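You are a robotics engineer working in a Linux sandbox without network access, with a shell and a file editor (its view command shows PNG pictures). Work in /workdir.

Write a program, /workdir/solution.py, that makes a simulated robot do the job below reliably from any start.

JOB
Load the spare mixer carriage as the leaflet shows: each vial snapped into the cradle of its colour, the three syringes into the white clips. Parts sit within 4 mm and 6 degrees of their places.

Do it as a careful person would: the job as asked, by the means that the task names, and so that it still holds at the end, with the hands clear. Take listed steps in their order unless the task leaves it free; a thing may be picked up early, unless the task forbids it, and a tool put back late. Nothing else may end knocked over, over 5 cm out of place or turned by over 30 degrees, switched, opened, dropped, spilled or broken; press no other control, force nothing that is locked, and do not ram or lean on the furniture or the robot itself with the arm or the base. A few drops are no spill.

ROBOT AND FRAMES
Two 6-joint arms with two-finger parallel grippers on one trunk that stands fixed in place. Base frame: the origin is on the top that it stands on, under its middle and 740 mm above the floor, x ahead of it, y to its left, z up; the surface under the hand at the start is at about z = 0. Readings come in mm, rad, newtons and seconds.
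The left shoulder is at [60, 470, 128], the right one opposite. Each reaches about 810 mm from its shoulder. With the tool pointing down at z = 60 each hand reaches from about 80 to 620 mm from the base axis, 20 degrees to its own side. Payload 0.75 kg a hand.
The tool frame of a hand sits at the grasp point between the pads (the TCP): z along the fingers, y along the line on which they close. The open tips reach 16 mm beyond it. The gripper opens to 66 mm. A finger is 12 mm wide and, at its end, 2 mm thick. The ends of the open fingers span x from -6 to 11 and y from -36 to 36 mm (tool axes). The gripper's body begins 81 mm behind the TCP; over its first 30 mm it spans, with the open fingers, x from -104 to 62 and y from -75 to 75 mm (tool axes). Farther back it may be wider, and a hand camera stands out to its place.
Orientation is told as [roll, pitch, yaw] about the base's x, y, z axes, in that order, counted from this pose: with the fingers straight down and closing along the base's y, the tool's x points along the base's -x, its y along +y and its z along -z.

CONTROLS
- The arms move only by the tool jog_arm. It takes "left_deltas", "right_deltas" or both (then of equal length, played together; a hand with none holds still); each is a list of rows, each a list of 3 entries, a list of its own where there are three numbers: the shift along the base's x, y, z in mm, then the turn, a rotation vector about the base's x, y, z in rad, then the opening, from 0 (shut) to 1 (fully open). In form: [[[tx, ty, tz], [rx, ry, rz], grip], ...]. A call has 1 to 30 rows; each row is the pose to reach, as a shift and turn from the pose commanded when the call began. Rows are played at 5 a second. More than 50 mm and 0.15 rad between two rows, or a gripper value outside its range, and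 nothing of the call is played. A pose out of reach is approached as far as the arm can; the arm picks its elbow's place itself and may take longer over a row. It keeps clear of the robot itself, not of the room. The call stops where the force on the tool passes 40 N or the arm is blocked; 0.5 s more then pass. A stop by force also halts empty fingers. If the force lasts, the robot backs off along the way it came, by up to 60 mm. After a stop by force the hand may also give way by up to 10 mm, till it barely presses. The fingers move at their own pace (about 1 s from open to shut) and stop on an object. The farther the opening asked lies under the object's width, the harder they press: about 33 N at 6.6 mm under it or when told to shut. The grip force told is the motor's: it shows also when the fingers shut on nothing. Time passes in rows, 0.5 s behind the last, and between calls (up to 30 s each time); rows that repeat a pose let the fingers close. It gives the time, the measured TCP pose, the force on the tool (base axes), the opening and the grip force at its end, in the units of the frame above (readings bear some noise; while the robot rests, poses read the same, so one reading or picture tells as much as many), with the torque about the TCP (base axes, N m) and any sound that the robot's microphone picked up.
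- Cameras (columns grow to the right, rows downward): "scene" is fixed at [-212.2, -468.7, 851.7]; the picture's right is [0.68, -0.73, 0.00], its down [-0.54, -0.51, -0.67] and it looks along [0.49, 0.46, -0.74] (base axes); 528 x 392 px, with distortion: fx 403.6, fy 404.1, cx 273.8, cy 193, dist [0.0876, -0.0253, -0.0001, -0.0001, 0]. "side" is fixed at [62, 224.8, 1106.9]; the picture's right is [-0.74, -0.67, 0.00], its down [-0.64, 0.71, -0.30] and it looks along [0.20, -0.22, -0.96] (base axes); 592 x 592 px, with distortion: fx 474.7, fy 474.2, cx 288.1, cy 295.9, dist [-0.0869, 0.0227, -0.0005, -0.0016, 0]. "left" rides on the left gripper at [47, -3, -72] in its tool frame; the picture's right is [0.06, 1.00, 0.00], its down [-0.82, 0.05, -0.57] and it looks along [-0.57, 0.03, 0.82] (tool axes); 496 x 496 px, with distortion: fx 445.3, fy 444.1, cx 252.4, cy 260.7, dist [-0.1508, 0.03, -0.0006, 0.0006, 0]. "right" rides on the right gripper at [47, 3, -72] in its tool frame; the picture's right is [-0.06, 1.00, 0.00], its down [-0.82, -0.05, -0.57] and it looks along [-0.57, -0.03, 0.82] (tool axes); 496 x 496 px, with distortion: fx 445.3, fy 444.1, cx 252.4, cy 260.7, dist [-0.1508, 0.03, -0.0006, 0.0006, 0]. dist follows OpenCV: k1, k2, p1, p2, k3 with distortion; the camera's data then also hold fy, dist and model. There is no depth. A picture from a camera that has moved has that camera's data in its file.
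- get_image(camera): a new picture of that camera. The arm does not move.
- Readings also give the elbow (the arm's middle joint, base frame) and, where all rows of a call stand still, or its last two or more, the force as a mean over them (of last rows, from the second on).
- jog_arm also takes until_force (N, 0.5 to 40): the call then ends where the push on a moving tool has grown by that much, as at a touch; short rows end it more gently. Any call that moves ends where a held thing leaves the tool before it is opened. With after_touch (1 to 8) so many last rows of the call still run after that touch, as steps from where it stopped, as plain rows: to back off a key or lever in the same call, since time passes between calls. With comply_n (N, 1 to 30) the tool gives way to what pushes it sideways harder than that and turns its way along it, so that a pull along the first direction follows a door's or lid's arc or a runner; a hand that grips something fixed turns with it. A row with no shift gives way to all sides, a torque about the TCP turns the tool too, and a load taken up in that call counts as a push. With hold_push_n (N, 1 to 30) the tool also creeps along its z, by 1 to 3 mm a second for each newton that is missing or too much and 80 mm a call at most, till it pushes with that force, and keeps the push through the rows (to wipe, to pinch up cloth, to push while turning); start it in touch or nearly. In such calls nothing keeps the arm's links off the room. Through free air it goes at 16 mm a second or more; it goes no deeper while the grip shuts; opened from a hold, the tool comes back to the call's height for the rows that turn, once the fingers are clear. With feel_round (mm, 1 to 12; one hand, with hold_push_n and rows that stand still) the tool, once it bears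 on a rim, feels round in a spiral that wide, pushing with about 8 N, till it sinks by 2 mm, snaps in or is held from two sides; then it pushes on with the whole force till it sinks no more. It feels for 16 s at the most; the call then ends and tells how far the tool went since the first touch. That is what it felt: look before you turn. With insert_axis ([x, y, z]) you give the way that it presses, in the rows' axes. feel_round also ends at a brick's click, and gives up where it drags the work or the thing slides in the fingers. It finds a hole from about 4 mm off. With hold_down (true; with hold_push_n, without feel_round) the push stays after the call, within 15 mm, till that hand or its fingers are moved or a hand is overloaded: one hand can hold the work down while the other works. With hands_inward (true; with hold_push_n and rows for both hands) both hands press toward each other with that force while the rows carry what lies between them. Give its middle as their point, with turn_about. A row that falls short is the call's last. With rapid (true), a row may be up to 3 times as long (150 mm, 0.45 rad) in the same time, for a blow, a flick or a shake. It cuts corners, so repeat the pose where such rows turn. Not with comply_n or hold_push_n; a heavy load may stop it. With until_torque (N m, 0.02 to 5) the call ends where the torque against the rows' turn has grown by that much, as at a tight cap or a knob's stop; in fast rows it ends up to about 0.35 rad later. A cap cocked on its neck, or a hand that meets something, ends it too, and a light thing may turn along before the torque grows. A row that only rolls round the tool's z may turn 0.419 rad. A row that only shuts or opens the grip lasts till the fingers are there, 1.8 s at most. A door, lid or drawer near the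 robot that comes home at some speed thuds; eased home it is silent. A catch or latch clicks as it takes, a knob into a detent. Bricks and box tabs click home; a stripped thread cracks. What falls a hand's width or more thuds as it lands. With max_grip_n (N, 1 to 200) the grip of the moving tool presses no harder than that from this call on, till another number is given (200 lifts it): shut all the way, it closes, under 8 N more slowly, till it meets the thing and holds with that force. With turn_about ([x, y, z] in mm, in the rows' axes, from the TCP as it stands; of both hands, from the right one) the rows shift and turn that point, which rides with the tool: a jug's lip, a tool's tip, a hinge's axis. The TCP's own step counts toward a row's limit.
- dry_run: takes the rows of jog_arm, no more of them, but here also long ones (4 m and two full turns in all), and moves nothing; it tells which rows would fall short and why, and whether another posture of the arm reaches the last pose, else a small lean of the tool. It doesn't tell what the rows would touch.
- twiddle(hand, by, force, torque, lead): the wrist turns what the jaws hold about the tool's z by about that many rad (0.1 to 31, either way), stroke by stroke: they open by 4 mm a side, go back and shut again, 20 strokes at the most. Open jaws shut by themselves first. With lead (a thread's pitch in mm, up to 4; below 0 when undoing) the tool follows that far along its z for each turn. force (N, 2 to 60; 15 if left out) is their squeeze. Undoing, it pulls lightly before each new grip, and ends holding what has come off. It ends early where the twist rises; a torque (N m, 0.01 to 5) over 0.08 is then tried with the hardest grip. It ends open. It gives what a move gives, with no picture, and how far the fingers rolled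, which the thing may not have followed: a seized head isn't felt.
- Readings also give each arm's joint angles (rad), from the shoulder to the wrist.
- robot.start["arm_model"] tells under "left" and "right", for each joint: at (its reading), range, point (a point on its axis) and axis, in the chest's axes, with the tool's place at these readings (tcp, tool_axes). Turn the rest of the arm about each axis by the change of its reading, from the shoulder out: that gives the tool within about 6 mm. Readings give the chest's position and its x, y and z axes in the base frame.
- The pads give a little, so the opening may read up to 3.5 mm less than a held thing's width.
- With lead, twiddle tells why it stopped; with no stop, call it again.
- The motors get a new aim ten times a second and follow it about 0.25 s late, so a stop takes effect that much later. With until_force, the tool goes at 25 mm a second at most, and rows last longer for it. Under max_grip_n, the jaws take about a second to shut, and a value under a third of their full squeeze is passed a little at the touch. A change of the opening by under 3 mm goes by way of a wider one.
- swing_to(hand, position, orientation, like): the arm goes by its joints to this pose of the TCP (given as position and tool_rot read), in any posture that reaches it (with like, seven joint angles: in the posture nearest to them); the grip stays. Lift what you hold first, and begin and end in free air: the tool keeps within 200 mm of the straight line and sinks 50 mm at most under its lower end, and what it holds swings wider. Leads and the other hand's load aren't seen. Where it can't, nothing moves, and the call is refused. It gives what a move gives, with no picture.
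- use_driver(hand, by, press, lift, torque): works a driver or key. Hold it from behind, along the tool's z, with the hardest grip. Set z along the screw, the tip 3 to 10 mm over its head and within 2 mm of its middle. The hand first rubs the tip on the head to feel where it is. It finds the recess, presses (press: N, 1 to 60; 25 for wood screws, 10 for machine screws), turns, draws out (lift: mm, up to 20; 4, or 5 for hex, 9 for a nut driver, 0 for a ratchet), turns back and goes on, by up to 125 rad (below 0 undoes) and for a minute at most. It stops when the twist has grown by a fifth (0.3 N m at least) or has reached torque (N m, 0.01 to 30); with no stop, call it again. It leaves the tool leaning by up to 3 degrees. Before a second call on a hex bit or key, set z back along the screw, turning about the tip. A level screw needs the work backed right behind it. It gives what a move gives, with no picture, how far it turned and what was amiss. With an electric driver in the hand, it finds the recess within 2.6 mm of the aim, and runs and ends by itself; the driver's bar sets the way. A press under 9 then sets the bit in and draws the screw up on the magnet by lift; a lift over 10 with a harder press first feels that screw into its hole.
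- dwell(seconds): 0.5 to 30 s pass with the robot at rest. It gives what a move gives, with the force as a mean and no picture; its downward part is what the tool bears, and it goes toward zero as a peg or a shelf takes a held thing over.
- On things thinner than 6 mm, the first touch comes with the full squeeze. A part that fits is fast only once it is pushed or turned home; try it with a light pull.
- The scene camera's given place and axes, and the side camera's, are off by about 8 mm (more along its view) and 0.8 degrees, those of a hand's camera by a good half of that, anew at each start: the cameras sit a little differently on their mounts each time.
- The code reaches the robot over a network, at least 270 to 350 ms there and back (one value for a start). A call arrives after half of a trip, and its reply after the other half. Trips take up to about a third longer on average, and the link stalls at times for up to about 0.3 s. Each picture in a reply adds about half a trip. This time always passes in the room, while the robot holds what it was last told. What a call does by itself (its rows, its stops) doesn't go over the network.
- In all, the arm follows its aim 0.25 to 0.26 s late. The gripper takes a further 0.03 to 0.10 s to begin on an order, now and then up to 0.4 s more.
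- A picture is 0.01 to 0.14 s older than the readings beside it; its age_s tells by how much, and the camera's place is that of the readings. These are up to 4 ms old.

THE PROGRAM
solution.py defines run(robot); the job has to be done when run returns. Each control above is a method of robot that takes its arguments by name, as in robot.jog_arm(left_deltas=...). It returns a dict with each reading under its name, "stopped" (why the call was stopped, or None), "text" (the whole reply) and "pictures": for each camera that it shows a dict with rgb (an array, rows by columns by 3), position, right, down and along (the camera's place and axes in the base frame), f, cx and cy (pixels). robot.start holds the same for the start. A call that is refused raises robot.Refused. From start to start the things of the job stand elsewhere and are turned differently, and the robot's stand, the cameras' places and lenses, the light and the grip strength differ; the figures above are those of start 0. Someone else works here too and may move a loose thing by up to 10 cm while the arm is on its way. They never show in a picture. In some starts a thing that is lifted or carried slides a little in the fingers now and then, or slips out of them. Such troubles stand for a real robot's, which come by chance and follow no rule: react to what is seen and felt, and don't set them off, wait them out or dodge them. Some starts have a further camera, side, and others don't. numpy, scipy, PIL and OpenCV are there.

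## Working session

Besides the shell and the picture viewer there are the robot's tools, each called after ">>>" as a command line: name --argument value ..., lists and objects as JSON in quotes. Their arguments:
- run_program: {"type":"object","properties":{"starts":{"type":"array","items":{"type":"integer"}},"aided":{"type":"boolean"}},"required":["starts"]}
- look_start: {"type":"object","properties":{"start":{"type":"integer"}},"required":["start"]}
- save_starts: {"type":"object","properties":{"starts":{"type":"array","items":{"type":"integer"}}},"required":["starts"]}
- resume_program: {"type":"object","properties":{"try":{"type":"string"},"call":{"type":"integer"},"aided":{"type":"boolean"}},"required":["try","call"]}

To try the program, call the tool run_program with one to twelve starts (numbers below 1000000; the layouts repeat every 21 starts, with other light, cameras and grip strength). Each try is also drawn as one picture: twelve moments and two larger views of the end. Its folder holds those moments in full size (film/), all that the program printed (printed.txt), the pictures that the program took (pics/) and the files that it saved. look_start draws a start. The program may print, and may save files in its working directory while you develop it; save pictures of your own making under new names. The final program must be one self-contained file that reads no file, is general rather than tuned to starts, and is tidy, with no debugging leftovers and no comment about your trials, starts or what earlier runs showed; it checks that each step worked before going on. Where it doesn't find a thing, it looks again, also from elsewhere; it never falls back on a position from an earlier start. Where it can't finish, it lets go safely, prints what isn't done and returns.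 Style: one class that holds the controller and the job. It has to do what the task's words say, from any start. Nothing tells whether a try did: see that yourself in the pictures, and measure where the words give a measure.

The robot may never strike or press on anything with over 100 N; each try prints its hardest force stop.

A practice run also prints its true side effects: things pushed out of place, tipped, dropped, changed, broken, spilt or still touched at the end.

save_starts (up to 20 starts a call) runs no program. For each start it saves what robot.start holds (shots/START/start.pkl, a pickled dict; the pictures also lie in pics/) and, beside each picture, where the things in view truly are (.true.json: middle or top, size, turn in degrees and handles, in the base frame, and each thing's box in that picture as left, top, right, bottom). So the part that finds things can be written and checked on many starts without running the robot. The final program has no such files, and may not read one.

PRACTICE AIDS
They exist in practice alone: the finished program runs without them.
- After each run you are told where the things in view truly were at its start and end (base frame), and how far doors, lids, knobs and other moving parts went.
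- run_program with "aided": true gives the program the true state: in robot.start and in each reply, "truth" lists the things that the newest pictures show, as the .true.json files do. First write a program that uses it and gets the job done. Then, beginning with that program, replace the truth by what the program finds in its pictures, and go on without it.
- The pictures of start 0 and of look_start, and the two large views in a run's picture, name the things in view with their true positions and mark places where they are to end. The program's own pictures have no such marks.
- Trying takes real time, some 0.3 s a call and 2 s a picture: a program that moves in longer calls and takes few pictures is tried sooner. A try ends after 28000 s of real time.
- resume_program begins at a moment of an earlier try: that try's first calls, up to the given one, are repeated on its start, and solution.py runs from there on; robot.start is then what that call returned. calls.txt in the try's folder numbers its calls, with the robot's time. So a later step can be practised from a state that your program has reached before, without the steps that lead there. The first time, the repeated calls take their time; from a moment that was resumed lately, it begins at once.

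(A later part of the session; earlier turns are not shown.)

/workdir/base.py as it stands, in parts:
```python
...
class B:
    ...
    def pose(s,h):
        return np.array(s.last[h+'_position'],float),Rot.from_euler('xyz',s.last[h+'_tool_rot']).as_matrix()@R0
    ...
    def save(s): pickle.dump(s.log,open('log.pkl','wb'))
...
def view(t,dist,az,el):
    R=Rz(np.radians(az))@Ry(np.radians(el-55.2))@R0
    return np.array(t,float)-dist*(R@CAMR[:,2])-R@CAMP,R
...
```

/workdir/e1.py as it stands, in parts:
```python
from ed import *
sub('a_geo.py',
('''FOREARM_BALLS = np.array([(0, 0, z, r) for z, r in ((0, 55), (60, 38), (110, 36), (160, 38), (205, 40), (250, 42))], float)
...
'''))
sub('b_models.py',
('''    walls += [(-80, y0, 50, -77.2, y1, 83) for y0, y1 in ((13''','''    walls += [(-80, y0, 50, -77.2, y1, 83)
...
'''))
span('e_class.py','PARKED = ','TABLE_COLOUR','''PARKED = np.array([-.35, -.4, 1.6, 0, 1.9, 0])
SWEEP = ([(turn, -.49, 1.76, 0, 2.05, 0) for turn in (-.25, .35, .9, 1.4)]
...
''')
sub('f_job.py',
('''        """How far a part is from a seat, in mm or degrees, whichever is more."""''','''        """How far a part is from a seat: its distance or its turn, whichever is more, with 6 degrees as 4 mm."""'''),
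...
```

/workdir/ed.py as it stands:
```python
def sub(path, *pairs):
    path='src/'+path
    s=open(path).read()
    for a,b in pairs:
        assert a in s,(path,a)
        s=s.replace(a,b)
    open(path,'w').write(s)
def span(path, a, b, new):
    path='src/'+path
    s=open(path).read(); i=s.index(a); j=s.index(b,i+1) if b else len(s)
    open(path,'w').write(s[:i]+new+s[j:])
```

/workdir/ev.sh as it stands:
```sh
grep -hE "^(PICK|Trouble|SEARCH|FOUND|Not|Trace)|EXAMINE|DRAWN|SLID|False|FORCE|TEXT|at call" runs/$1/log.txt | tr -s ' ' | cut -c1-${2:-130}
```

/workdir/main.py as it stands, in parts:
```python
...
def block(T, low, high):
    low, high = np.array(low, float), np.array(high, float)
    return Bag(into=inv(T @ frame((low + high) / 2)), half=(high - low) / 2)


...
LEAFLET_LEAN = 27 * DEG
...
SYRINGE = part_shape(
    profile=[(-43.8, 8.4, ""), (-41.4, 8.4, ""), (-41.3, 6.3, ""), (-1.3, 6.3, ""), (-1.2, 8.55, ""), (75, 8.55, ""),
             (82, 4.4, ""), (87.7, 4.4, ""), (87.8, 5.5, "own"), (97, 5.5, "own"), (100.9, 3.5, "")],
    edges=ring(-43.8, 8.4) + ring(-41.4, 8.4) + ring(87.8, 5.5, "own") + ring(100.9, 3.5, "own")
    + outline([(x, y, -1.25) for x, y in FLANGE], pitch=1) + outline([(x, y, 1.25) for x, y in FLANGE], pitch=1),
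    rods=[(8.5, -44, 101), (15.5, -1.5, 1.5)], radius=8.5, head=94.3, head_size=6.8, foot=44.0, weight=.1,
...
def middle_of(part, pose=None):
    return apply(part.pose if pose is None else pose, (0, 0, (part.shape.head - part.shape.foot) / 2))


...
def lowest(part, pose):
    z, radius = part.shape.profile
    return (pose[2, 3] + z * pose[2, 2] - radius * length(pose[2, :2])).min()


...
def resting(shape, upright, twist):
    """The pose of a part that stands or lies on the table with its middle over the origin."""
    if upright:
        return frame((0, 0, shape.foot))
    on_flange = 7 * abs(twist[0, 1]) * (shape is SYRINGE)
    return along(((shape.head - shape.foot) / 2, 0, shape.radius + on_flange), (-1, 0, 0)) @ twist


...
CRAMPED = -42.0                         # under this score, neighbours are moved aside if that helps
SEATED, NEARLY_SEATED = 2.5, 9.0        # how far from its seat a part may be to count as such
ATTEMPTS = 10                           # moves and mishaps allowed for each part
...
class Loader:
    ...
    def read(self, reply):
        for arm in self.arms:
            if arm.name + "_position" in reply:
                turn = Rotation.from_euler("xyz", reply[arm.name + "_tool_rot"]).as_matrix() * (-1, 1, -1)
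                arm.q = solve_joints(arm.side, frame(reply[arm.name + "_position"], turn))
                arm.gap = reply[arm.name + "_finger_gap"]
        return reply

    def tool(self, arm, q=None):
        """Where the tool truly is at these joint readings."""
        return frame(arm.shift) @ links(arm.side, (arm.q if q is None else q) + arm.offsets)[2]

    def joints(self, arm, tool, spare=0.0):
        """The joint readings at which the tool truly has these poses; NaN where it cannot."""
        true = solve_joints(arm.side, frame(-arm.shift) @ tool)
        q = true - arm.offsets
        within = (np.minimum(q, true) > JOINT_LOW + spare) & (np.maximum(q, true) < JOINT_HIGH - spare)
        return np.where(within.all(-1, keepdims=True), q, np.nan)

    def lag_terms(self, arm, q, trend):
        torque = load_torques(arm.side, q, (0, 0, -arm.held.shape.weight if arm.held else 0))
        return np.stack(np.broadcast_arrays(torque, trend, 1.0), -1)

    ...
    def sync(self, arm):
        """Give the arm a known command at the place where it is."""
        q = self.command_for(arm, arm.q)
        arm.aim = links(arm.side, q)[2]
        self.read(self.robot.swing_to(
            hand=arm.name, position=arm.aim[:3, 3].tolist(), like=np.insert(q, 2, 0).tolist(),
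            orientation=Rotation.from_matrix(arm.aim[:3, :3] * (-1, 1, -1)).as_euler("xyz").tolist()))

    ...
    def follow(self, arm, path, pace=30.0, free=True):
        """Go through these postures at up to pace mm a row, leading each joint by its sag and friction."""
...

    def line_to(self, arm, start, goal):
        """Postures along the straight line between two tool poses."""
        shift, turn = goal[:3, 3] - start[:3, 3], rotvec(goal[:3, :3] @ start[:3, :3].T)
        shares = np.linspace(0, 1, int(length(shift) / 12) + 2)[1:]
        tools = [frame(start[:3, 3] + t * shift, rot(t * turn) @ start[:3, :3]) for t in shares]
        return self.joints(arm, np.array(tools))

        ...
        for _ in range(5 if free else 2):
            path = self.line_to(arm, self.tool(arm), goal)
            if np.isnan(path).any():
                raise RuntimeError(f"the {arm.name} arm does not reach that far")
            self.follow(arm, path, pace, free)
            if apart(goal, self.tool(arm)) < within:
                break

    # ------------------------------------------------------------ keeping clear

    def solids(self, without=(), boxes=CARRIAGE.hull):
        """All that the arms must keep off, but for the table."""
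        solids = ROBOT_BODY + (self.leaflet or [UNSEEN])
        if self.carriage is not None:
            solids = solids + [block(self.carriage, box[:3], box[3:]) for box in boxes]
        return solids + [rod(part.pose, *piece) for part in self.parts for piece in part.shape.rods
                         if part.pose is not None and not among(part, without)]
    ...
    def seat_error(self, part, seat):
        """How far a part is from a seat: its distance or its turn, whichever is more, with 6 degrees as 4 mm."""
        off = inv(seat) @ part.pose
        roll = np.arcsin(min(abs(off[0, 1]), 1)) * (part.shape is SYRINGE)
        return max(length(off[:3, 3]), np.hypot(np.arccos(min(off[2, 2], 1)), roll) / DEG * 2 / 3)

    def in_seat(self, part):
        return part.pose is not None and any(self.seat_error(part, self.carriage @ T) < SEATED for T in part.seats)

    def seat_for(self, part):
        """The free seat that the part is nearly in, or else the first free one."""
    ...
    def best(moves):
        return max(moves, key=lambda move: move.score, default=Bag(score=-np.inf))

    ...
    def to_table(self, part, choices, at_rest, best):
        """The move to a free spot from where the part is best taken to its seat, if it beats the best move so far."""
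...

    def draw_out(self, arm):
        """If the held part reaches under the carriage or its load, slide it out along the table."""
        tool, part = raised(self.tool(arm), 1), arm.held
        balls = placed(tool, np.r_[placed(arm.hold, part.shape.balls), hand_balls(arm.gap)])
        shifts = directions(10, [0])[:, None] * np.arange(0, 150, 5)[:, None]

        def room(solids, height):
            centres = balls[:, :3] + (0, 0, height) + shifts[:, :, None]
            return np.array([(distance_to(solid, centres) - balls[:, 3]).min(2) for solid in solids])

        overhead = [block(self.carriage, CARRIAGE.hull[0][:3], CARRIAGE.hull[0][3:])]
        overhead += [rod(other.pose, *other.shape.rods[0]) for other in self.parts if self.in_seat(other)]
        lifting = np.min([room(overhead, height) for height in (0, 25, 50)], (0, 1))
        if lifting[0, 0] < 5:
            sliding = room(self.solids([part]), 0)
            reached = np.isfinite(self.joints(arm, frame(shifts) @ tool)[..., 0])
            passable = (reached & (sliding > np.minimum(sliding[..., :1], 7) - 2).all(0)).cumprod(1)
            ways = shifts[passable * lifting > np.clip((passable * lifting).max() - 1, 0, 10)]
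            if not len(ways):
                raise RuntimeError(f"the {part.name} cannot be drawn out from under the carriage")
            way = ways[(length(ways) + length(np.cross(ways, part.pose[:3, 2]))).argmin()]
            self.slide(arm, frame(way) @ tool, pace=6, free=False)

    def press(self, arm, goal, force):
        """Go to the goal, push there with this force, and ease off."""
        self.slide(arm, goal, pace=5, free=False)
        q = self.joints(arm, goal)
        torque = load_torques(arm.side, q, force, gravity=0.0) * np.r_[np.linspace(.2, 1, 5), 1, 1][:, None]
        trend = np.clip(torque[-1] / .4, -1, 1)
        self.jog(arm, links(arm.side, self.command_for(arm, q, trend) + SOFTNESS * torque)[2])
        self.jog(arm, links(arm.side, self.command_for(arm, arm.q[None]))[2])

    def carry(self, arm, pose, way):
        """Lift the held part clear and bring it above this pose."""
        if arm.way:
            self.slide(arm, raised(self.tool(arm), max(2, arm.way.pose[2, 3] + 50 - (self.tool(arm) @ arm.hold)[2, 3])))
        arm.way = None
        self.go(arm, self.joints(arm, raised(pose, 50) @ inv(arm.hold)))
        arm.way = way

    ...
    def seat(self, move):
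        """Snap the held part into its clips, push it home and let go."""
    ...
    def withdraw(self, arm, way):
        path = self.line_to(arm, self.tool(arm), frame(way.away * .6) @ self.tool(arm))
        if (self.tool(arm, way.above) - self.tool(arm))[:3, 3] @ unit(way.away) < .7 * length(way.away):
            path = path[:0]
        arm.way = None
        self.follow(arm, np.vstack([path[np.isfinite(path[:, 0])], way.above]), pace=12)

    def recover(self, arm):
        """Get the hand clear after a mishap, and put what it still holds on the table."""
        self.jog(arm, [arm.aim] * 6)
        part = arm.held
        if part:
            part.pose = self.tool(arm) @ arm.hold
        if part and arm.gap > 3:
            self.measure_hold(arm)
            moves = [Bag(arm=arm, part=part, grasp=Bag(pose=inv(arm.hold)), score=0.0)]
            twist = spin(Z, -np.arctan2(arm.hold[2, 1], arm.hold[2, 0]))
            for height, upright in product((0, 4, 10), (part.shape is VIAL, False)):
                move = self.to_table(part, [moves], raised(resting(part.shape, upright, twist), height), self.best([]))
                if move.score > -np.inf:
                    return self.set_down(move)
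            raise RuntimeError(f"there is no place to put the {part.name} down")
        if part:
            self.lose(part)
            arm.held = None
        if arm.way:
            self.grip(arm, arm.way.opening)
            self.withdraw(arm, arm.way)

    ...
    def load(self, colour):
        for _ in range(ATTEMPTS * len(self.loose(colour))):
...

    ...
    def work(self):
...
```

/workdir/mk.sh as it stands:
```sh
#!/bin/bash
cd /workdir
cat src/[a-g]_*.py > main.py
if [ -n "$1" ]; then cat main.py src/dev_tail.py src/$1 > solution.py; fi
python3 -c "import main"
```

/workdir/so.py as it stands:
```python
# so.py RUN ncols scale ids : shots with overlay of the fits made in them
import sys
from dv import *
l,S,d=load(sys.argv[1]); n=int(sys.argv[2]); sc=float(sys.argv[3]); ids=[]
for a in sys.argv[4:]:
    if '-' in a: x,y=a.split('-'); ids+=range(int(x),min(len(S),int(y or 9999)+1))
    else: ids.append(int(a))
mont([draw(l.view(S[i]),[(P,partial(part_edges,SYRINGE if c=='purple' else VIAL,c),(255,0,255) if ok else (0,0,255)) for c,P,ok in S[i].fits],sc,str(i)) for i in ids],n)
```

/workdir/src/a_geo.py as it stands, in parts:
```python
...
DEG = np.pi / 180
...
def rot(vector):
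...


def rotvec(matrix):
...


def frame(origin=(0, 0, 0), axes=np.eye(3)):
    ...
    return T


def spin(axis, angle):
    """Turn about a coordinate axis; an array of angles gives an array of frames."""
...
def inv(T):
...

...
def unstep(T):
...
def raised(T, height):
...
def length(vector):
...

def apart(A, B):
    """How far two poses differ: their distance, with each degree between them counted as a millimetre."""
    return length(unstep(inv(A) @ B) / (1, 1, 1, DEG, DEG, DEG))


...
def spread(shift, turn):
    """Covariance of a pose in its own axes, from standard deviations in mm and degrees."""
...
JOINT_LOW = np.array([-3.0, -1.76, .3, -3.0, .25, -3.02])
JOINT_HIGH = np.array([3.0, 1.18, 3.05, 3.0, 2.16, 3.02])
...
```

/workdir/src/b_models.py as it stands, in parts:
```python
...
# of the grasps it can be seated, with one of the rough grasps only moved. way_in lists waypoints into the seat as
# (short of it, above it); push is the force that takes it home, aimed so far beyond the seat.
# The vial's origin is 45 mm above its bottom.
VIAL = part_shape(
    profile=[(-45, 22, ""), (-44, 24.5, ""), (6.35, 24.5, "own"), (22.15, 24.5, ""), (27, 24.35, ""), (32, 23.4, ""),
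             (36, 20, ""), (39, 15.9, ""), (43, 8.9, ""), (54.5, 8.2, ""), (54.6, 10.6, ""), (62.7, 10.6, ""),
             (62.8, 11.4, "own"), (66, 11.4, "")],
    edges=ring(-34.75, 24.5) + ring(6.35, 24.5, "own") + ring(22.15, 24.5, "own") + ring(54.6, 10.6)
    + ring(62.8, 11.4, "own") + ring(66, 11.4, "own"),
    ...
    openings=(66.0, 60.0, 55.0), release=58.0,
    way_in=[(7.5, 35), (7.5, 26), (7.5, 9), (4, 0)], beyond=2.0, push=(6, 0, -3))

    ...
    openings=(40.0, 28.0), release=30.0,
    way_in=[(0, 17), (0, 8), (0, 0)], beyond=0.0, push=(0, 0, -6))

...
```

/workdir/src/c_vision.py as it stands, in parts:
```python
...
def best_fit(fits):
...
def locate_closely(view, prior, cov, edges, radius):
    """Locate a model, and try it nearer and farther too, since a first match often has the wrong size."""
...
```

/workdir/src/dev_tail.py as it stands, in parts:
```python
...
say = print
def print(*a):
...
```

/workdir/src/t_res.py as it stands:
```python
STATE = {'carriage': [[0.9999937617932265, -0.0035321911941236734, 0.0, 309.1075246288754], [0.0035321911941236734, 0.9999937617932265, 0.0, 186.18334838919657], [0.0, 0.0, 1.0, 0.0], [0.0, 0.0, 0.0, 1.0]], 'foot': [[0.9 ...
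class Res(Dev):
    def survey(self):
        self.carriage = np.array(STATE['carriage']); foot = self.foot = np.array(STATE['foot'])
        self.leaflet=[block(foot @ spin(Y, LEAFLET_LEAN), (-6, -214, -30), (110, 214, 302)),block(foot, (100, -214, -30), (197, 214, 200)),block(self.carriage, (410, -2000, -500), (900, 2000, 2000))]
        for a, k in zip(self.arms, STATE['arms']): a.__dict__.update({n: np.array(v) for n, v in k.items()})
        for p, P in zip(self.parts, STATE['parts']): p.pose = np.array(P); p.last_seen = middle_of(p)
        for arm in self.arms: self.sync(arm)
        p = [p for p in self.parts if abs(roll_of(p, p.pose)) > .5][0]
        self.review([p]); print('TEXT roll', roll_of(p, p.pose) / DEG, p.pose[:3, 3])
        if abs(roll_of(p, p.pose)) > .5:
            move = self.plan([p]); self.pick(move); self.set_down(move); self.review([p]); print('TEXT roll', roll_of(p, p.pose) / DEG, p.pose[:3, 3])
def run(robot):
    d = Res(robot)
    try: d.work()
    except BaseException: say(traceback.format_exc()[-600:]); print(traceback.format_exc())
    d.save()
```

View /workdir/v/a.png

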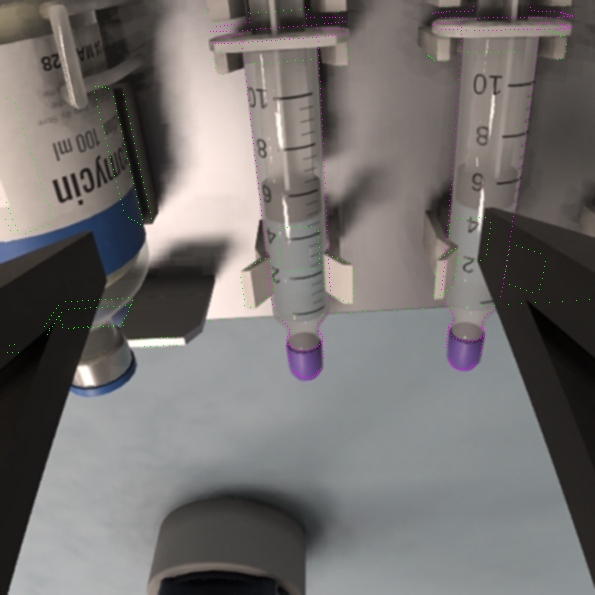

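```bash
cd /workdir; python3 - <<'E'
from ed import *
sub('a_geo.py',('''def apart(A, B):
    """How far two poses differ: their distance, with each degree between them counted as a millimetre."""
    return length(unstep(inv(A) @ B) / (1, 1, 1, DEG, DEG, DEG))
''','''def difference(A, B):
    """The shift and the turn from one pose to another, with each degree counted as a millimetre."""
    return unstep(inv(A) @ B) / (1, 1, 1, DEG, DEG, DEG)


def apart(A, B):
    return length(difference(A, B))
'''))
sub('b_models.py',('''# (short of it, above it); push is the force that takes it home, aimed so far beyond the seat.
''','''# (short of it, above it); push is the force that takes it home, aimed so far beyond the seat. Within its tolerance of
# the seat it counts as seated.
'''),('push=(6, 0, -3))','push=(6, 0, -3), tolerance=2.5)'),('push=(0, 0, -6))','push=(0, 0, -6), tolerance=3.0)'))
sub('e_class.py',('''SEATED, NEARLY_SEATED = 2.5, 9.0        # how far from its seat a part may be to count as such''',
'''NEARLY_SEATED = 9.0                     # this near to its seat, a part is through the clips'''),
('''    def lag_terms(self''','''    def nearest_joints(self, arm, tool):
        """The joint readings, not far from the present ones, at which the tool comes nearest to this pose."""
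        q = self.joints(arm, tool)
        if np.abs(q - arm.q).max() < 2:
            return q
        limits = JOINT_LOW - arm.offsets.clip(max=0), JOINT_HIGH - arm.offsets.clip(min=0)
        return least_squares(lambda q: difference(tool, self.tool(arm, q)), arm.q.clip(*limits), bounds=limits).x

    def lag_terms(self'''))
span('e_class.py','    def line_to(self','    # ------------------------------------------------------------ keeping clear','''    def line_to(self, arm, goal, slack=np.inf):
        """Postures along the straight line to a tool pose; at the joints' limits they may leave it by the slack."""
        start = self.tool(arm)
        shift, turn = goal[:3, 3] - start[:3, 3], rotvec(goal[:3, :3] @ start[:3, :3].T)
        shares = np.linspace(0, 1, int(length(shift) / 12) + 2)[1:]
        tools = [frame(start[:3, 3] + t * shift, rot(t * turn) @ start[:3, :3]) for t in shares]
        path = np.array([self.nearest_joints(arm, tool) for tool in tools])
        if max(map(apart, tools, self.tool(arm, path))) > slack:
            raise RuntimeError(f"the {arm.name} arm does not reach that far")
        return path

    def slide(self, arm, goal, pace=12.0, within=np.inf, free=True, slack=2.0):
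        """Move the tool straight to a pose, and correct it till it is that near; free says that it touches nothing."""
        for _ in range(5 if free else 2):
            self.follow(arm, self.line_to(arm, goal, slack), pace, free)
            if apart(goal, self.tool(arm)) < within:
                break

''')
sub('f_job.py',('''        return part.pose is not None and any(self.seat_error(part, self.carriage @ T) < SEATED for T in part.seats)
''','''        return part.pose is not None and any(
            self.seat_error(part, self.carriage @ seat) < part.shape.tolerance for seat in part.seats)
'''),
('''        q = self.joints(arm, goal)
        torque''','''        q = self.nearest_joints(arm, goal)
        torque'''),
('''            self.slide(arm, raised(self.tool(arm), max(2, arm.way.pose[2, 3] + 50 - (self.tool(arm) @ arm.hold)[2, 3])))
''','''            rise = max(2, arm.way.pose[2, 3] + 50 - (self.tool(arm) @ arm.hold)[2, 3])
            self.slide(arm, raised(self.tool(arm), rise), slack=np.inf)
'''),
('''        path = self.line_to(arm, self.tool(arm), frame(way.away * .6) @ self.tool(arm))''','''        path = self.line_to(arm, frame(way.away * .6) @ self.tool(arm))'''),
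('''np.vstack([path[np.isfinite(path[:, 0])], way.above])''','''np.vstack([path, way.above])'''),
('''            for height, upright in product((0, 4, 10), (part.shape is VIAL, False)):
                move = self.to_table(part, [moves], raised(resting(part.shape, upright, twist), height), self.best([]))
''','''            rests = [raised(resting(part.shape, upright, twist), height)
                     for height, upright in product((0, 4, 10), (part.shape is VIAL, False))]
            hanging = spin(Y, np.pi) @ arm.hold
            for at_rest in rests + [raised(hanging, max(18, -lowest(part, hanging)))]:
                move = self.to_table(part, [moves], at_rest, self.best([]))
'''))
sub('dev_tail.py',('''    def draw_out(self, arm):''','''    def line_to(self, arm, goal, slack=np.inf):
        if np.isnan(self.joints(arm, goal)[0]):
            q = self.nearest_joints(arm, goal); print('  TEXT LIMIT', q, 'miss', difference(goal, self.tool(arm, q)).round(1), slack)
        return super().line_to(arm, goal, slack)
    def draw_out(self, arm):'''))
E
grep -n "SEATED\|line_to" src/[a-f]_*.py; ./mk.sh t_job.py; python3 lint.py | head -3; awk 'length>120' main.py
```

```text
src/e_class.py:16:NEARLY_SEATED = 9.0                     # this near to its seat, a part is through the clips
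src/e_class.py:136:    def line_to(self, arm, goal, slack=np.inf):
src/e_class.py:150:            self.follow(arm, self.line_to(arm, goal, slack), pace, free)
src/f_job.py:364:            if self.seat_error(part, seat) >= NEARLY_SEATED:
src/f_job.py:367:            if self.seat_error(part, seat) < NEARLY_SEATED:
src/f_job.py:387:        path = self.line_to(arm, frame(way.away * .6) @ self.tool(arm))
unused ['__init__', 'run', 'X']
unused fields set()
tool {'self'}
```

>>> run_program --starts '[630014]'

```text
start 630014: the program ran to its end; ended at 832 s after 366 calls; force stops 0; side effects: none; picture: runs/026_start630014/film.png
truly, at the start (base frame, mm): green-capped vial middle [465.0, 486.0, 55.0], turned 62.0 degrees; yellow-capped vial middle [465.0, 41.0, 55.0], turned -69.0 degrees; red-capped vial middle [358.0, 337.0, 55.0], turned 169.0 degrees; blue-capped vial middle [526.0, 238.0, 55.0], turned 113.0 degrees; diluent syringe middle [480.0, -116.0, 9.0], turned -53.0 degrees; diluent syringe middle [315.0, -276.0, 9.0], turned -71.0 degrees; diluent syringe middle [487.0, -336.0, 9.0], turned -114.0 degrees; green cradle left clip middle [416.0, 260.0, 82.0], turned to -0.0 degrees (shut 0.0, open 14.0); carriage first clip left jaw middle [353.0, -54.0, 68.0], turned to -0.0 degrees (shut 0.0, open 14.0); green cradle right clip middle [416.0, 206.0, 82.0], turned to -0.0 degrees (shut 0.0, open 14.0); carriage first clip right jaw middle [353.0, -74.0, 68.0], turned to -0.0 degrees (shut 0.0, open 14.0); blue cradle right clip middle [416.0, -25.0, 82.0], turned to -0.0 degrees (shut 0.0, open 14.0); carriage second clip left jaw middle [353.0, -104.0, 68.0], turned to -0.0 degrees (shut 0.0, open 14.0); yellow cradle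 left clip middle [416.0, 183.0, 82.0], turned to -0.0 degrees (shut 0.0, open 14.0); carriage second clip right jaw middle [353.0, -124.0, 68.0], turned to -0.0 degrees (shut 0.0, open 14.0); blue cradle left clip middle [416.0, 29.0, 82.0], turned to -0.0 degrees (shut 0.0, open 14.0)
truly, at the end (base frame, mm): green-capped vial middle [377.0, 233.0, 74.0], turned -90.0 degrees; yellow-capped vial middle [376.0, 156.0, 74.0], turned 90.0 degrees; red-capped vial middle [377.0, 79.0, 74.0], turned 90.0 degrees; blue-capped vial middle [377.0, 2.0, 75.0], turned 90.0 degrees; diluent syringe middle [384.0, -64.0, 71.0], turned -90.0 degrees; diluent syringe middle [386.0, -164.0, 71.0], turned -90.0 degrees; diluent syringe middle [384.0, -114.0, 71.0], turned -90.0 degrees; green cradle left clip middle [416.0, 260.0, 82.0], turned to -0.0 degrees (shut 0.0, open 14.0)
truly, parts that move: green cradle left clip turns from 0 (shut) to 14 (open) degrees: -0 at the start, -0 to 4.5 on the way, -0 at the end; carriage first clip left jaw turns from 0 (shut) to 14 (open) degrees: -0 at the start, -0 to 0.9 on the way, -0 at the end; green cradle right clip turns from 0 (shut) to 14 (open) degrees: -0 at the start, -0 to 4.1 on the way, -0 at the end; carriage first clip right jaw turns from 0 (shut) to 14 (open) degrees: -0 at the start, -0 to 4.1 on the way, -0 at the end; blue cradle right clip turns from 0 (shut) to 14 (open) degrees: -0 at the start, -0 to 2.9 on the way, -0 at the end; carriage second clip left jaw turns from 0 (shut) to 14 (open) degrees: -0 at the start, -0 to 0.8 on the way, -0 at the end; yellow cradle left clip turns from 0 (shut) to 14 (open) degrees: -0 at the start, -0 to 6.7 on the way, -0 at the end; carriage second clip right jaw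 turns from 0 (shut) to 14 (open) degrees: -0 at the start, -0 to 1 on the way, -0 at the end
Trouble: the left arm was stopped in row 9 (left hand): the held thing left the tool; the commanded pose is no
The carriage is loaded.
```

```bash
cd /workdir; cp main.py solution.py; ./ev.sh 026_start630014
```

```text
PICK green vial [457. 485. 55.] left seat 0 28 open 66.0 score -1 -4 call 74 shot 33
 at call 84 shot 35 [array([447., 454., 191.])]
Trouble: the left arm was stopped in row 9 (left hand): the held thing left the tool; the commanded pose is now the measured one
SEARCH green vial
 EXAMINE [459. 469. 59.] True sh 0.42 pt 0.43 su 386
FOUND green vial [461. 468. 51.] [-0. 0.01 1. ] roll -0.01
PICK green vial [461. 468. 55.] left seat 0 28 open 66.0 score -1 -4 call 98 shot 41
 FORCE 120 [-15.0, 6.7, 8.2]
PICK yellow vial [457. 39. 55.] left [180. 100.] 59 65 open 66.0 score -3 -23 call 134 shot 51
 DRAWN [10. 9. 0.]
PICK yellow vial [166. 77. 55.] left seat 0 28 open 66.0 score -1 -3 call 154 shot 56
PICK red vial [350. 336. 55.] left seat 0 28 open 66.0 score -1 -2 call 188 shot 64
PICK blue vial [518. 237. 55.] left seat 0 28 open 66.0 score -2 -4 call 219 shot 71
PICK syringe [ 473. -116. 8.] right seat 28 0 open 28.0 score -25 -36 call 258 shot 80
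 DRAWN [35. 21. 4.]
PICK syringe [ 481. -338. 8.] right seat 28 0 open 40.0 score -0 -1 call 292 shot 88
PICK syringe [ 309. -275. 8.] right seat 28 0 open 40.0 score -1 -2 call 320 shot 95
```

```bash
cd /workdir; python3 - <<'E'
from ed import *
sub('f_job.py',('''            reached = np.isfinite(self.joints(arm, frame(shifts) @ tool)[..., 0])
            passable = (reached & (sliding > np.minimum(sliding[..., :1], 7) - 2).all(0)).cumprod(1)
            ways = shifts[passable * lifting > np.clip((passable * lifting).max() - 1, 0, 10)]
            if not len(ways):
                raise RuntimeError(f"the {part.name} cannot be drawn out from under the carriage")
            way = ways[(length(ways) + length(np.cross(ways, part.pose[:3, 2]))).argmin()]
''','''            reached = np.isfinite(self.joints(arm, frame(shifts) @ tool)[..., 0])
            passable = (reached & (sliding > np.minimum(sliding[..., :1], 7) - 2).all(0)).cumprod(1)
            ways = shifts[passable * lifting > np.clip((passable * lifting).max() - 1, 0, 10)]
            if not len(ways):
                raise RuntimeError(f"the {part.name} cannot be drawn out from under the carriage")
            overstretched = np.isnan(self.joints(arm, frame(ways) @ raised(tool, 50))[:, 0])
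            way = ways[(length(ways) + length(np.cross(ways, part.pose[:3, 2])) + 40 * overstretched).argmin()]
'''))
import pickle,numpy as np
d=pickle.load(open('runs/026_start630014/log.pkl','rb'))
st=dict(carriage=d['carriage'].tolist(),foot=d['foot'].tolist(),arms=[{k:np.array(a[k]).tolist() for k in ('offsets','shift','mount','gain','lag')} for a in d['arms']],parts=[p.tolist() for c,p in d['shots'][80]['parts']])
open('src/t_res.py','w').write('STATE = '+repr(st)+'''
class Res(Dev):
    def survey(self):
        global resting
        self.carriage = np.array(STATE['carriage']); foot = self.foot = np.array(STATE['foot'])
        self.leaflet=[block(foot @ spin(Y, LEAFLET_LEAN), (-6, -214, -30), (110, 214, 302)),block(foot, (100, -214, -30), (197, 214, 200)),block(self.carriage, (410, -2000, -500), (900, 2000, 2000))]
        for a, k in zip(self.arms, STATE['arms']): a.__dict__.update({n: np.array(v) for n, v in k.items()})
        for p, P in zip(self.parts, STATE['parts']): p.pose = np.array(P); p.last_seen = middle_of(p)
        arm = self.arms[1]; arm.opening = 0.0
        for a in self.arms: self.sync(a)
        p = max(self.parts[4:], key=lambda p: p.pose[1, 3])
        hold = inv(self.tool(arm)) @ p.pose; hold = min((inv(g.pose) for g in SYRINGE.grasps), key=lambda h: length(rotvec(h[:3, :3].T @ hold[:3, :3])))
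        arm.held, arm.hold, arm.hold_share, arm.way = p, hold, np.inf, Bag(pose=p.pose)
        print('TEXT q', arm.q, 'true', arm.q + arm.offsets)
        keep = resting; resting = lambda *a: raised(keep(*a), -100)
        self.recover(arm); resting = keep
        print('TEXT put', p.pose[:3, 3], p.pose[:3, 2], lowest(p, p.pose))
def run(robot):
    d = Res(robot)
    try: d.work()
    except BaseException: say(traceback.format_exc()[-600:]); print(traceback.format_exc())
    d.save()
''')
E
./mk.sh t_res.py; awk 'length>120' main.py
```

```text
(no output)
```

>>> resume_program --try "024_start630014" --call 338

```text
start 630014: the program ran to its end; ended at 1063 s after 131 calls; force stops 0; side effects: none; picture: runs/027_start630014/film.png
truly, at the start (base frame, mm): green-capped vial middle [465.0, 486.0, 55.0], turned 62.0 degrees; yellow-capped vial middle [465.0, 41.0, 55.0], turned -69.0 degrees; red-capped vial middle [358.0, 337.0, 55.0], turned 169.0 degrees; blue-capped vial middle [526.0, 238.0, 55.0], turned 113.0 degrees; diluent syringe middle [480.0, -116.0, 9.0], turned -53.0 degrees; diluent syringe middle [315.0, -276.0, 9.0], turned -71.0 degrees; diluent syringe middle [487.0, -336.0, 9.0], turned -114.0 degrees; green cradle left clip middle [416.0, 260.0, 82.0], turned to -0.0 degrees (shut 0.0, open 14.0); carriage first clip left jaw middle [353.0, -54.0, 68.0], turned to -0.0 degrees (shut 0.0, open 14.0); green cradle right clip middle [416.0, 206.0, 82.0], turned to -0.0 degrees (shut 0.0, open 14.0); carriage first clip right jaw middle [353.0, -74.0, 68.0], turned to -0.0 degrees (shut 0.0, open 14.0); blue cradle right clip middle [416.0, -25.0, 82.0], turned to -0.0 degrees (shut 0.0, open 14.0); carriage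 second clip left jaw middle [353.0, -104.0, 68.0], turned to -0.0 degrees (shut 0.0, open 14.0); yellow cradle left clip middle [416.0, 183.0, 82.0], turned to -0.0 degrees (shut 0.0, open 14.0); carriage second clip right jaw middle [353.0, -124.0, 68.0], turned to -0.0 degrees (shut 0.0, open 14.0); blue cradle left clip middle [416.0, 29.0, 82.0], turned to -0.0 degrees (shut 0.0, open 14.0)
truly, at the end (base frame, mm): green-capped vial middle [376.0, 233.0, 74.0], turned -90.0 degrees; yellow-capped vial middle [377.0, 156.0, 74.0], turned 90.0 degrees; red-capped vial middle [377.0, 79.0, 74.0], turned 90.0 degrees; blue-capped vial middle [377.0, 2.0, 75.0], turned 90.0 degrees; diluent syringe middle [384.0, -114.0, 71.0], turned -90.0 degrees; diluent syringe middle [384.0, -164.0, 71.0], turned -90.0 degrees; diluent syringe middle [384.0, -64.0, 71.0], turned -90.0 degrees; green cradle left clip middle [416.0, 260.0, 82.0], turned to -0.0 degrees (shut 0.0, open 14.0)
truly, parts that move: green cradle left clip turns from 0 (shut) to 14 (open) degrees: -0 at the start, -0 to 4.9 on the way, -0 at the end; carriage first clip left jaw turns from 0 (shut) to 14 (open) degrees: -0 at the start, -0 to 2.3 on the way, -0 at the end; green cradle right clip turns from 0 (shut) to 14 (open) degrees: -0 at the start, -0 to 4.6 on the way, -0 at the end; carriage first clip right jaw turns from 0 (shut) to 14 (open) degrees: -0 at the start, -0 to 1.5 on the way, -0 at the end; blue cradle right clip turns from 0 (shut) to 14 (open) degrees: -0 at the start, -0 to 2.2 on the way, -0 at the end; carriage second clip left jaw turns from 0 (shut) to 14 (open) degrees: -0 at the start, -0 to 0.7 on the way, -0 at the end; yellow cradle left clip turns from 0 (shut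) to 14 (open) degrees: -0 at the start, -0 to 6.4 on the way, -0 at the end; carriage second clip right jaw turns from 0 (shut) to 14 (open) degrees: -0 at the start, -0 to 1.5 on the way, -0 at the end
The carriage is loaded.
```

```bash
cd /workdir; cp main.py solution.py; ./ev.sh 027_start630014 160
```

```text
TEXT q [ 0.63 1.12 0.41 0.19 1.61 -2.89] true [ 0.63 1.12 0.42 0.17 1.65 -2.9 ]
 hold True sh 0.45 pt 0.68 su 115 [ 6.2 -0.9 0.4 -0.6 -1.1 -1.1] SLID seat 154.6
 TEXT LIMIT [ 0.63 1.08 0.3 0.19 1.72 -2.86] miss [-0.6 0.2 0.2 0.6 2.2 -0. ] inf
 hold True sh 0.41 pt 0.66 su 106 [ 4.9 -0.4 3.3 0.2 -1.4 0.2] SLID seat 256.0
TEXT put [146.33 -68.44 0.2 ] [1. 0.01 0.02] -8.86058755303399
PICK syringe [ 481. -338. 8.] right seat 28 0 open 40.0 score -0 -1 call 22 shot 6
PICK syringe [168. -65. 8.] right seat 28 0 open 40.0 score -1 -2 call 52 shot 14
PICK syringe [ 309. -275. 8.] right seat 28 0 open 40.0 score -1 -2 call 82 shot 21
```

```bash
cd /workdir; grep -E "hold|press" runs/027_start630014/log.txt | head -9 | tr -s ' '; python3 so.py 027_start630014 4 .7 0 1 2 8
```

```text
 hold True sh 0.45 pt 0.68 su 115 [ 6.2 -0.9 0.4 -0.6 -1.1 -1.1] SLID seat 154.6
 hold True sh 0.41 pt 0.66 su 106 [ 4.9 -0.4 3.3 0.2 -1.4 0.2] SLID seat 256.0
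 hold True sh 0.39 pt 0.64 su 102 [ 0.6 -0.6 0.2 -0.2 -0.2 -1.4] seat 260.6
 press (0, 0, -5) [-1.9 -6.1 -7.3]
 hold True sh 0.52 pt 0.61 su 127 [-0.1 0.2 -0.3 0.2 -0.4 -0.5] seat 48.2
 hold True sh 0.52 pt 0.58 su 130 [-0.2 0. -0. -0. 0.2 0.3] seat 17.7
 press (0, 0, -8) [-0.5 -0.2 -0.3]
 hold True sh 0.51 pt 0.58 su 122 [-0.2 0. -0. 0. -0.2 -1.5] seat 1.0
 press (0, 0, -6) [-1.1 -0.3 0. ]
```

View /workdir/v/a.png

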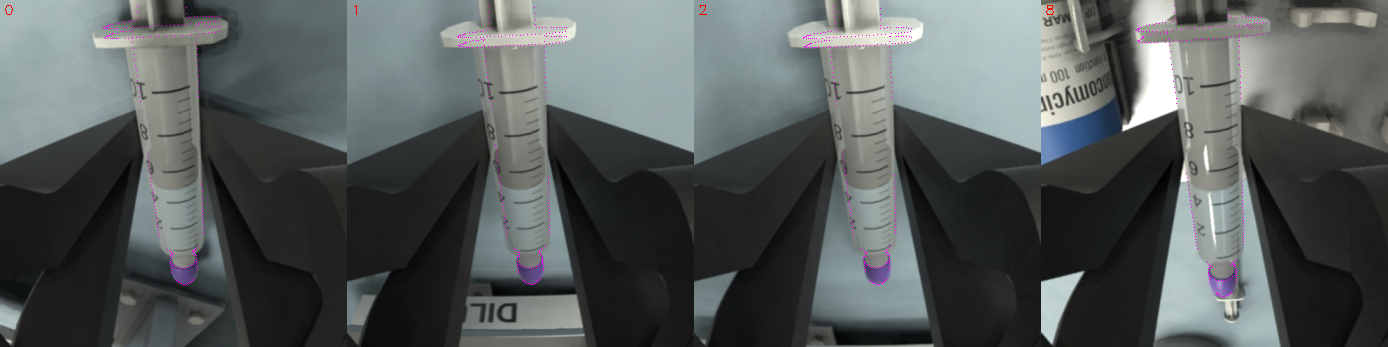

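```bash
cd /workdir; cat > t5.py <<'E'
from dv import *
import os
for run in ('027_start630014','026_start630014'):
    l,S,d=load(run)
    for s in S:
        if s.held!='purple' or (s.id>2 and S[s.id-1].held): continue
        p=l.parts[4]; v=l.view(s); tool=l.tool(s.arm,s.q); h=S[0].hold if s.id<3 else s.hold
        for yaw,sy,turns in ((1,.7,(0,)),(2.5,.7,(0,)),(1,.7,(0,-4,4))):
            f=best_fit(locate_closely(v,tool@spin(Z,t*DEG)@h,spread((3,sy,5),(yaw,4,4)),p.edges,40) for t in turns)
            print(run[:3],s.id,yaw,len(turns),difference(tool@h,f.pose).round(1),'%.2f %d %d'%(f.share,f.support,f.worth))
E
OMP_NUM_THREADS=1 python3 t5.py | tr -s ' '
```

```text
027 0 1 1 [ 6.2 -0.9 0.4 -0.6 -1.1 -1.1] 0.45 115 108
027 0 2.5 1 [ 6.1 -0.9 0.4 -0.6 -1.1 -1. ] 0.45 114 108
027 0 1 3 [ 6.2 -0.9 0.4 -0.6 -1.1 -1.1] 0.45 115 108
027 1 1 1 [ 1.1 -0.4 4. -0.5 0.6 0.8] 0.31 81 79
027 1 2.5 1 [ 1.2 -0.4 4. -0.5 0.6 1. ] 0.32 82 80
027 1 1 3 [ 1.1 -0.4 4. -0.5 0.6 0.8] 0.31 81 79
027 2 1 1 [-3.5 0.3 0. 0.2 4.4 0. ] 0.45 114 111
027 2 2.5 1 [-3.5 0.4 0. 0.2 4.4 0.1] 0.45 114 111
027 2 1 3 [-3.5 0.3 0. 0.2 4.4 0. ] 0.45 114 111
027 8 1 1 [-0.1 0.2 -0.3 0.2 -0.4 -0.5] 0.52 127 127
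027 8 2.5 1 [-0.2 0.2 -0.3 0.2 -0.4 -0.5] 0.51 127 127
027 8 1 3 [-0.1 0.2 -0.3 0.2 -0.4 -0.5] 0.52 127 127
027 16 1 1 [ 0.1 0.3 -0.4 0.4 0.2 -1.5] 0.54 131 130
027 16 2.5 1 [ 0.1 0.3 -0.4 0.4 0.2 -1.5] 0.54 131 131
027 16 1 3 [ 0.1 0.3 -0.4 0.4 0.2 -1.5] 0.54 131 130
027 23 1 1 [ 1.3 0.1 0.1 0. -0.8 2.8] 0.51 128 127
027 23 2.5 1 [ 1.3 0.1 0.1 0. -0.8 2.8] 0.51 128 127
027 23 1 3 [ 1.3 0.1 0.1 0. -0.8 2.8] 0.51 128 127
026 82 1 1 [-0.2 -0.5 0.1 -0.9 1.5 -1.2] 0.54 135 133
026 82 2.5 1 [-0.2 -0.5 0.1 -0.9 1.5 -1.2] 0.54 135 134
026 82 1 3 [-0.2 -0.5 0.1 -0.9 1.5 -1.2] 0.54 135 133
026 90 1 1 [ 0.6 0.2 -0.7 0.1 -0.1 0. ] 0.52 131 130
026 90 2.5 1 [ 0.6 0.2 -0.7 0.1 -0.1 -0. ] 0.53 131 131
026 90 1 3 [ 0.6 0.2 -0.7 0.1 -0.1 0. ] 0.52 131 130
026 97 1 1 [ 1. 0.3 0.9 0.3 -0.6 -1.2] 0.52 128 128
026 97 2.5 1 [ 1. 0.3 0.9 0.3 -0.6 -1.2] 0.52 128 128
026 97 1 3 [ 1. 0.3 0.9 0.3 -0.6 -1.2] 0.52 128 128
```

```bash
cd /workdir; cmp main.py solution.py && echo same; wc -l solution.py; python3 -c "import ast;ast.parse(open('solution.py').read())"; ls; cat mk.sh
```

```text
same
1733 solution.py
a.txt
b.txt
ba2.py
ba5.py
base.py
camlib.py
dv.py
e1.py
ed.py
emb.py
ev.sh
fake.py
fits0.pkl
fits1.pkl
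keep_008.py
leaf.pkl
lint.py
lm.py
log.pkl
main.py
main_018.py
mk.sh
mont.py
o1.txt
o2.txt
old
pics
runs
shots
sm.py
so.py
solution.py
src
src_008
src_011
src_014
src_016
src_018
src_019pre
src_020
start0
survey0.pkl
t1.py
t2.py
t3.py
t4.py
t5.py
tr.py
v
vis.py
z1.py
z10.py
z11.py
z12.py
z13.py
z14.py
z15.py
z16.py
z2.py
z3.py
z4.py
z5.py
z6.py
z7.py
z8.py
z9.py
zc.py
zc2.py
zl.py
zp.py
zr.py
zs.py
#!/bin/bash
cd /workdir
cat src/[a-g]_*.py > main.py
if [ -n "$1" ]; then cat main.py src/dev_tail.py src/$1 > solution.py; fi
python3 -c "import main"
```

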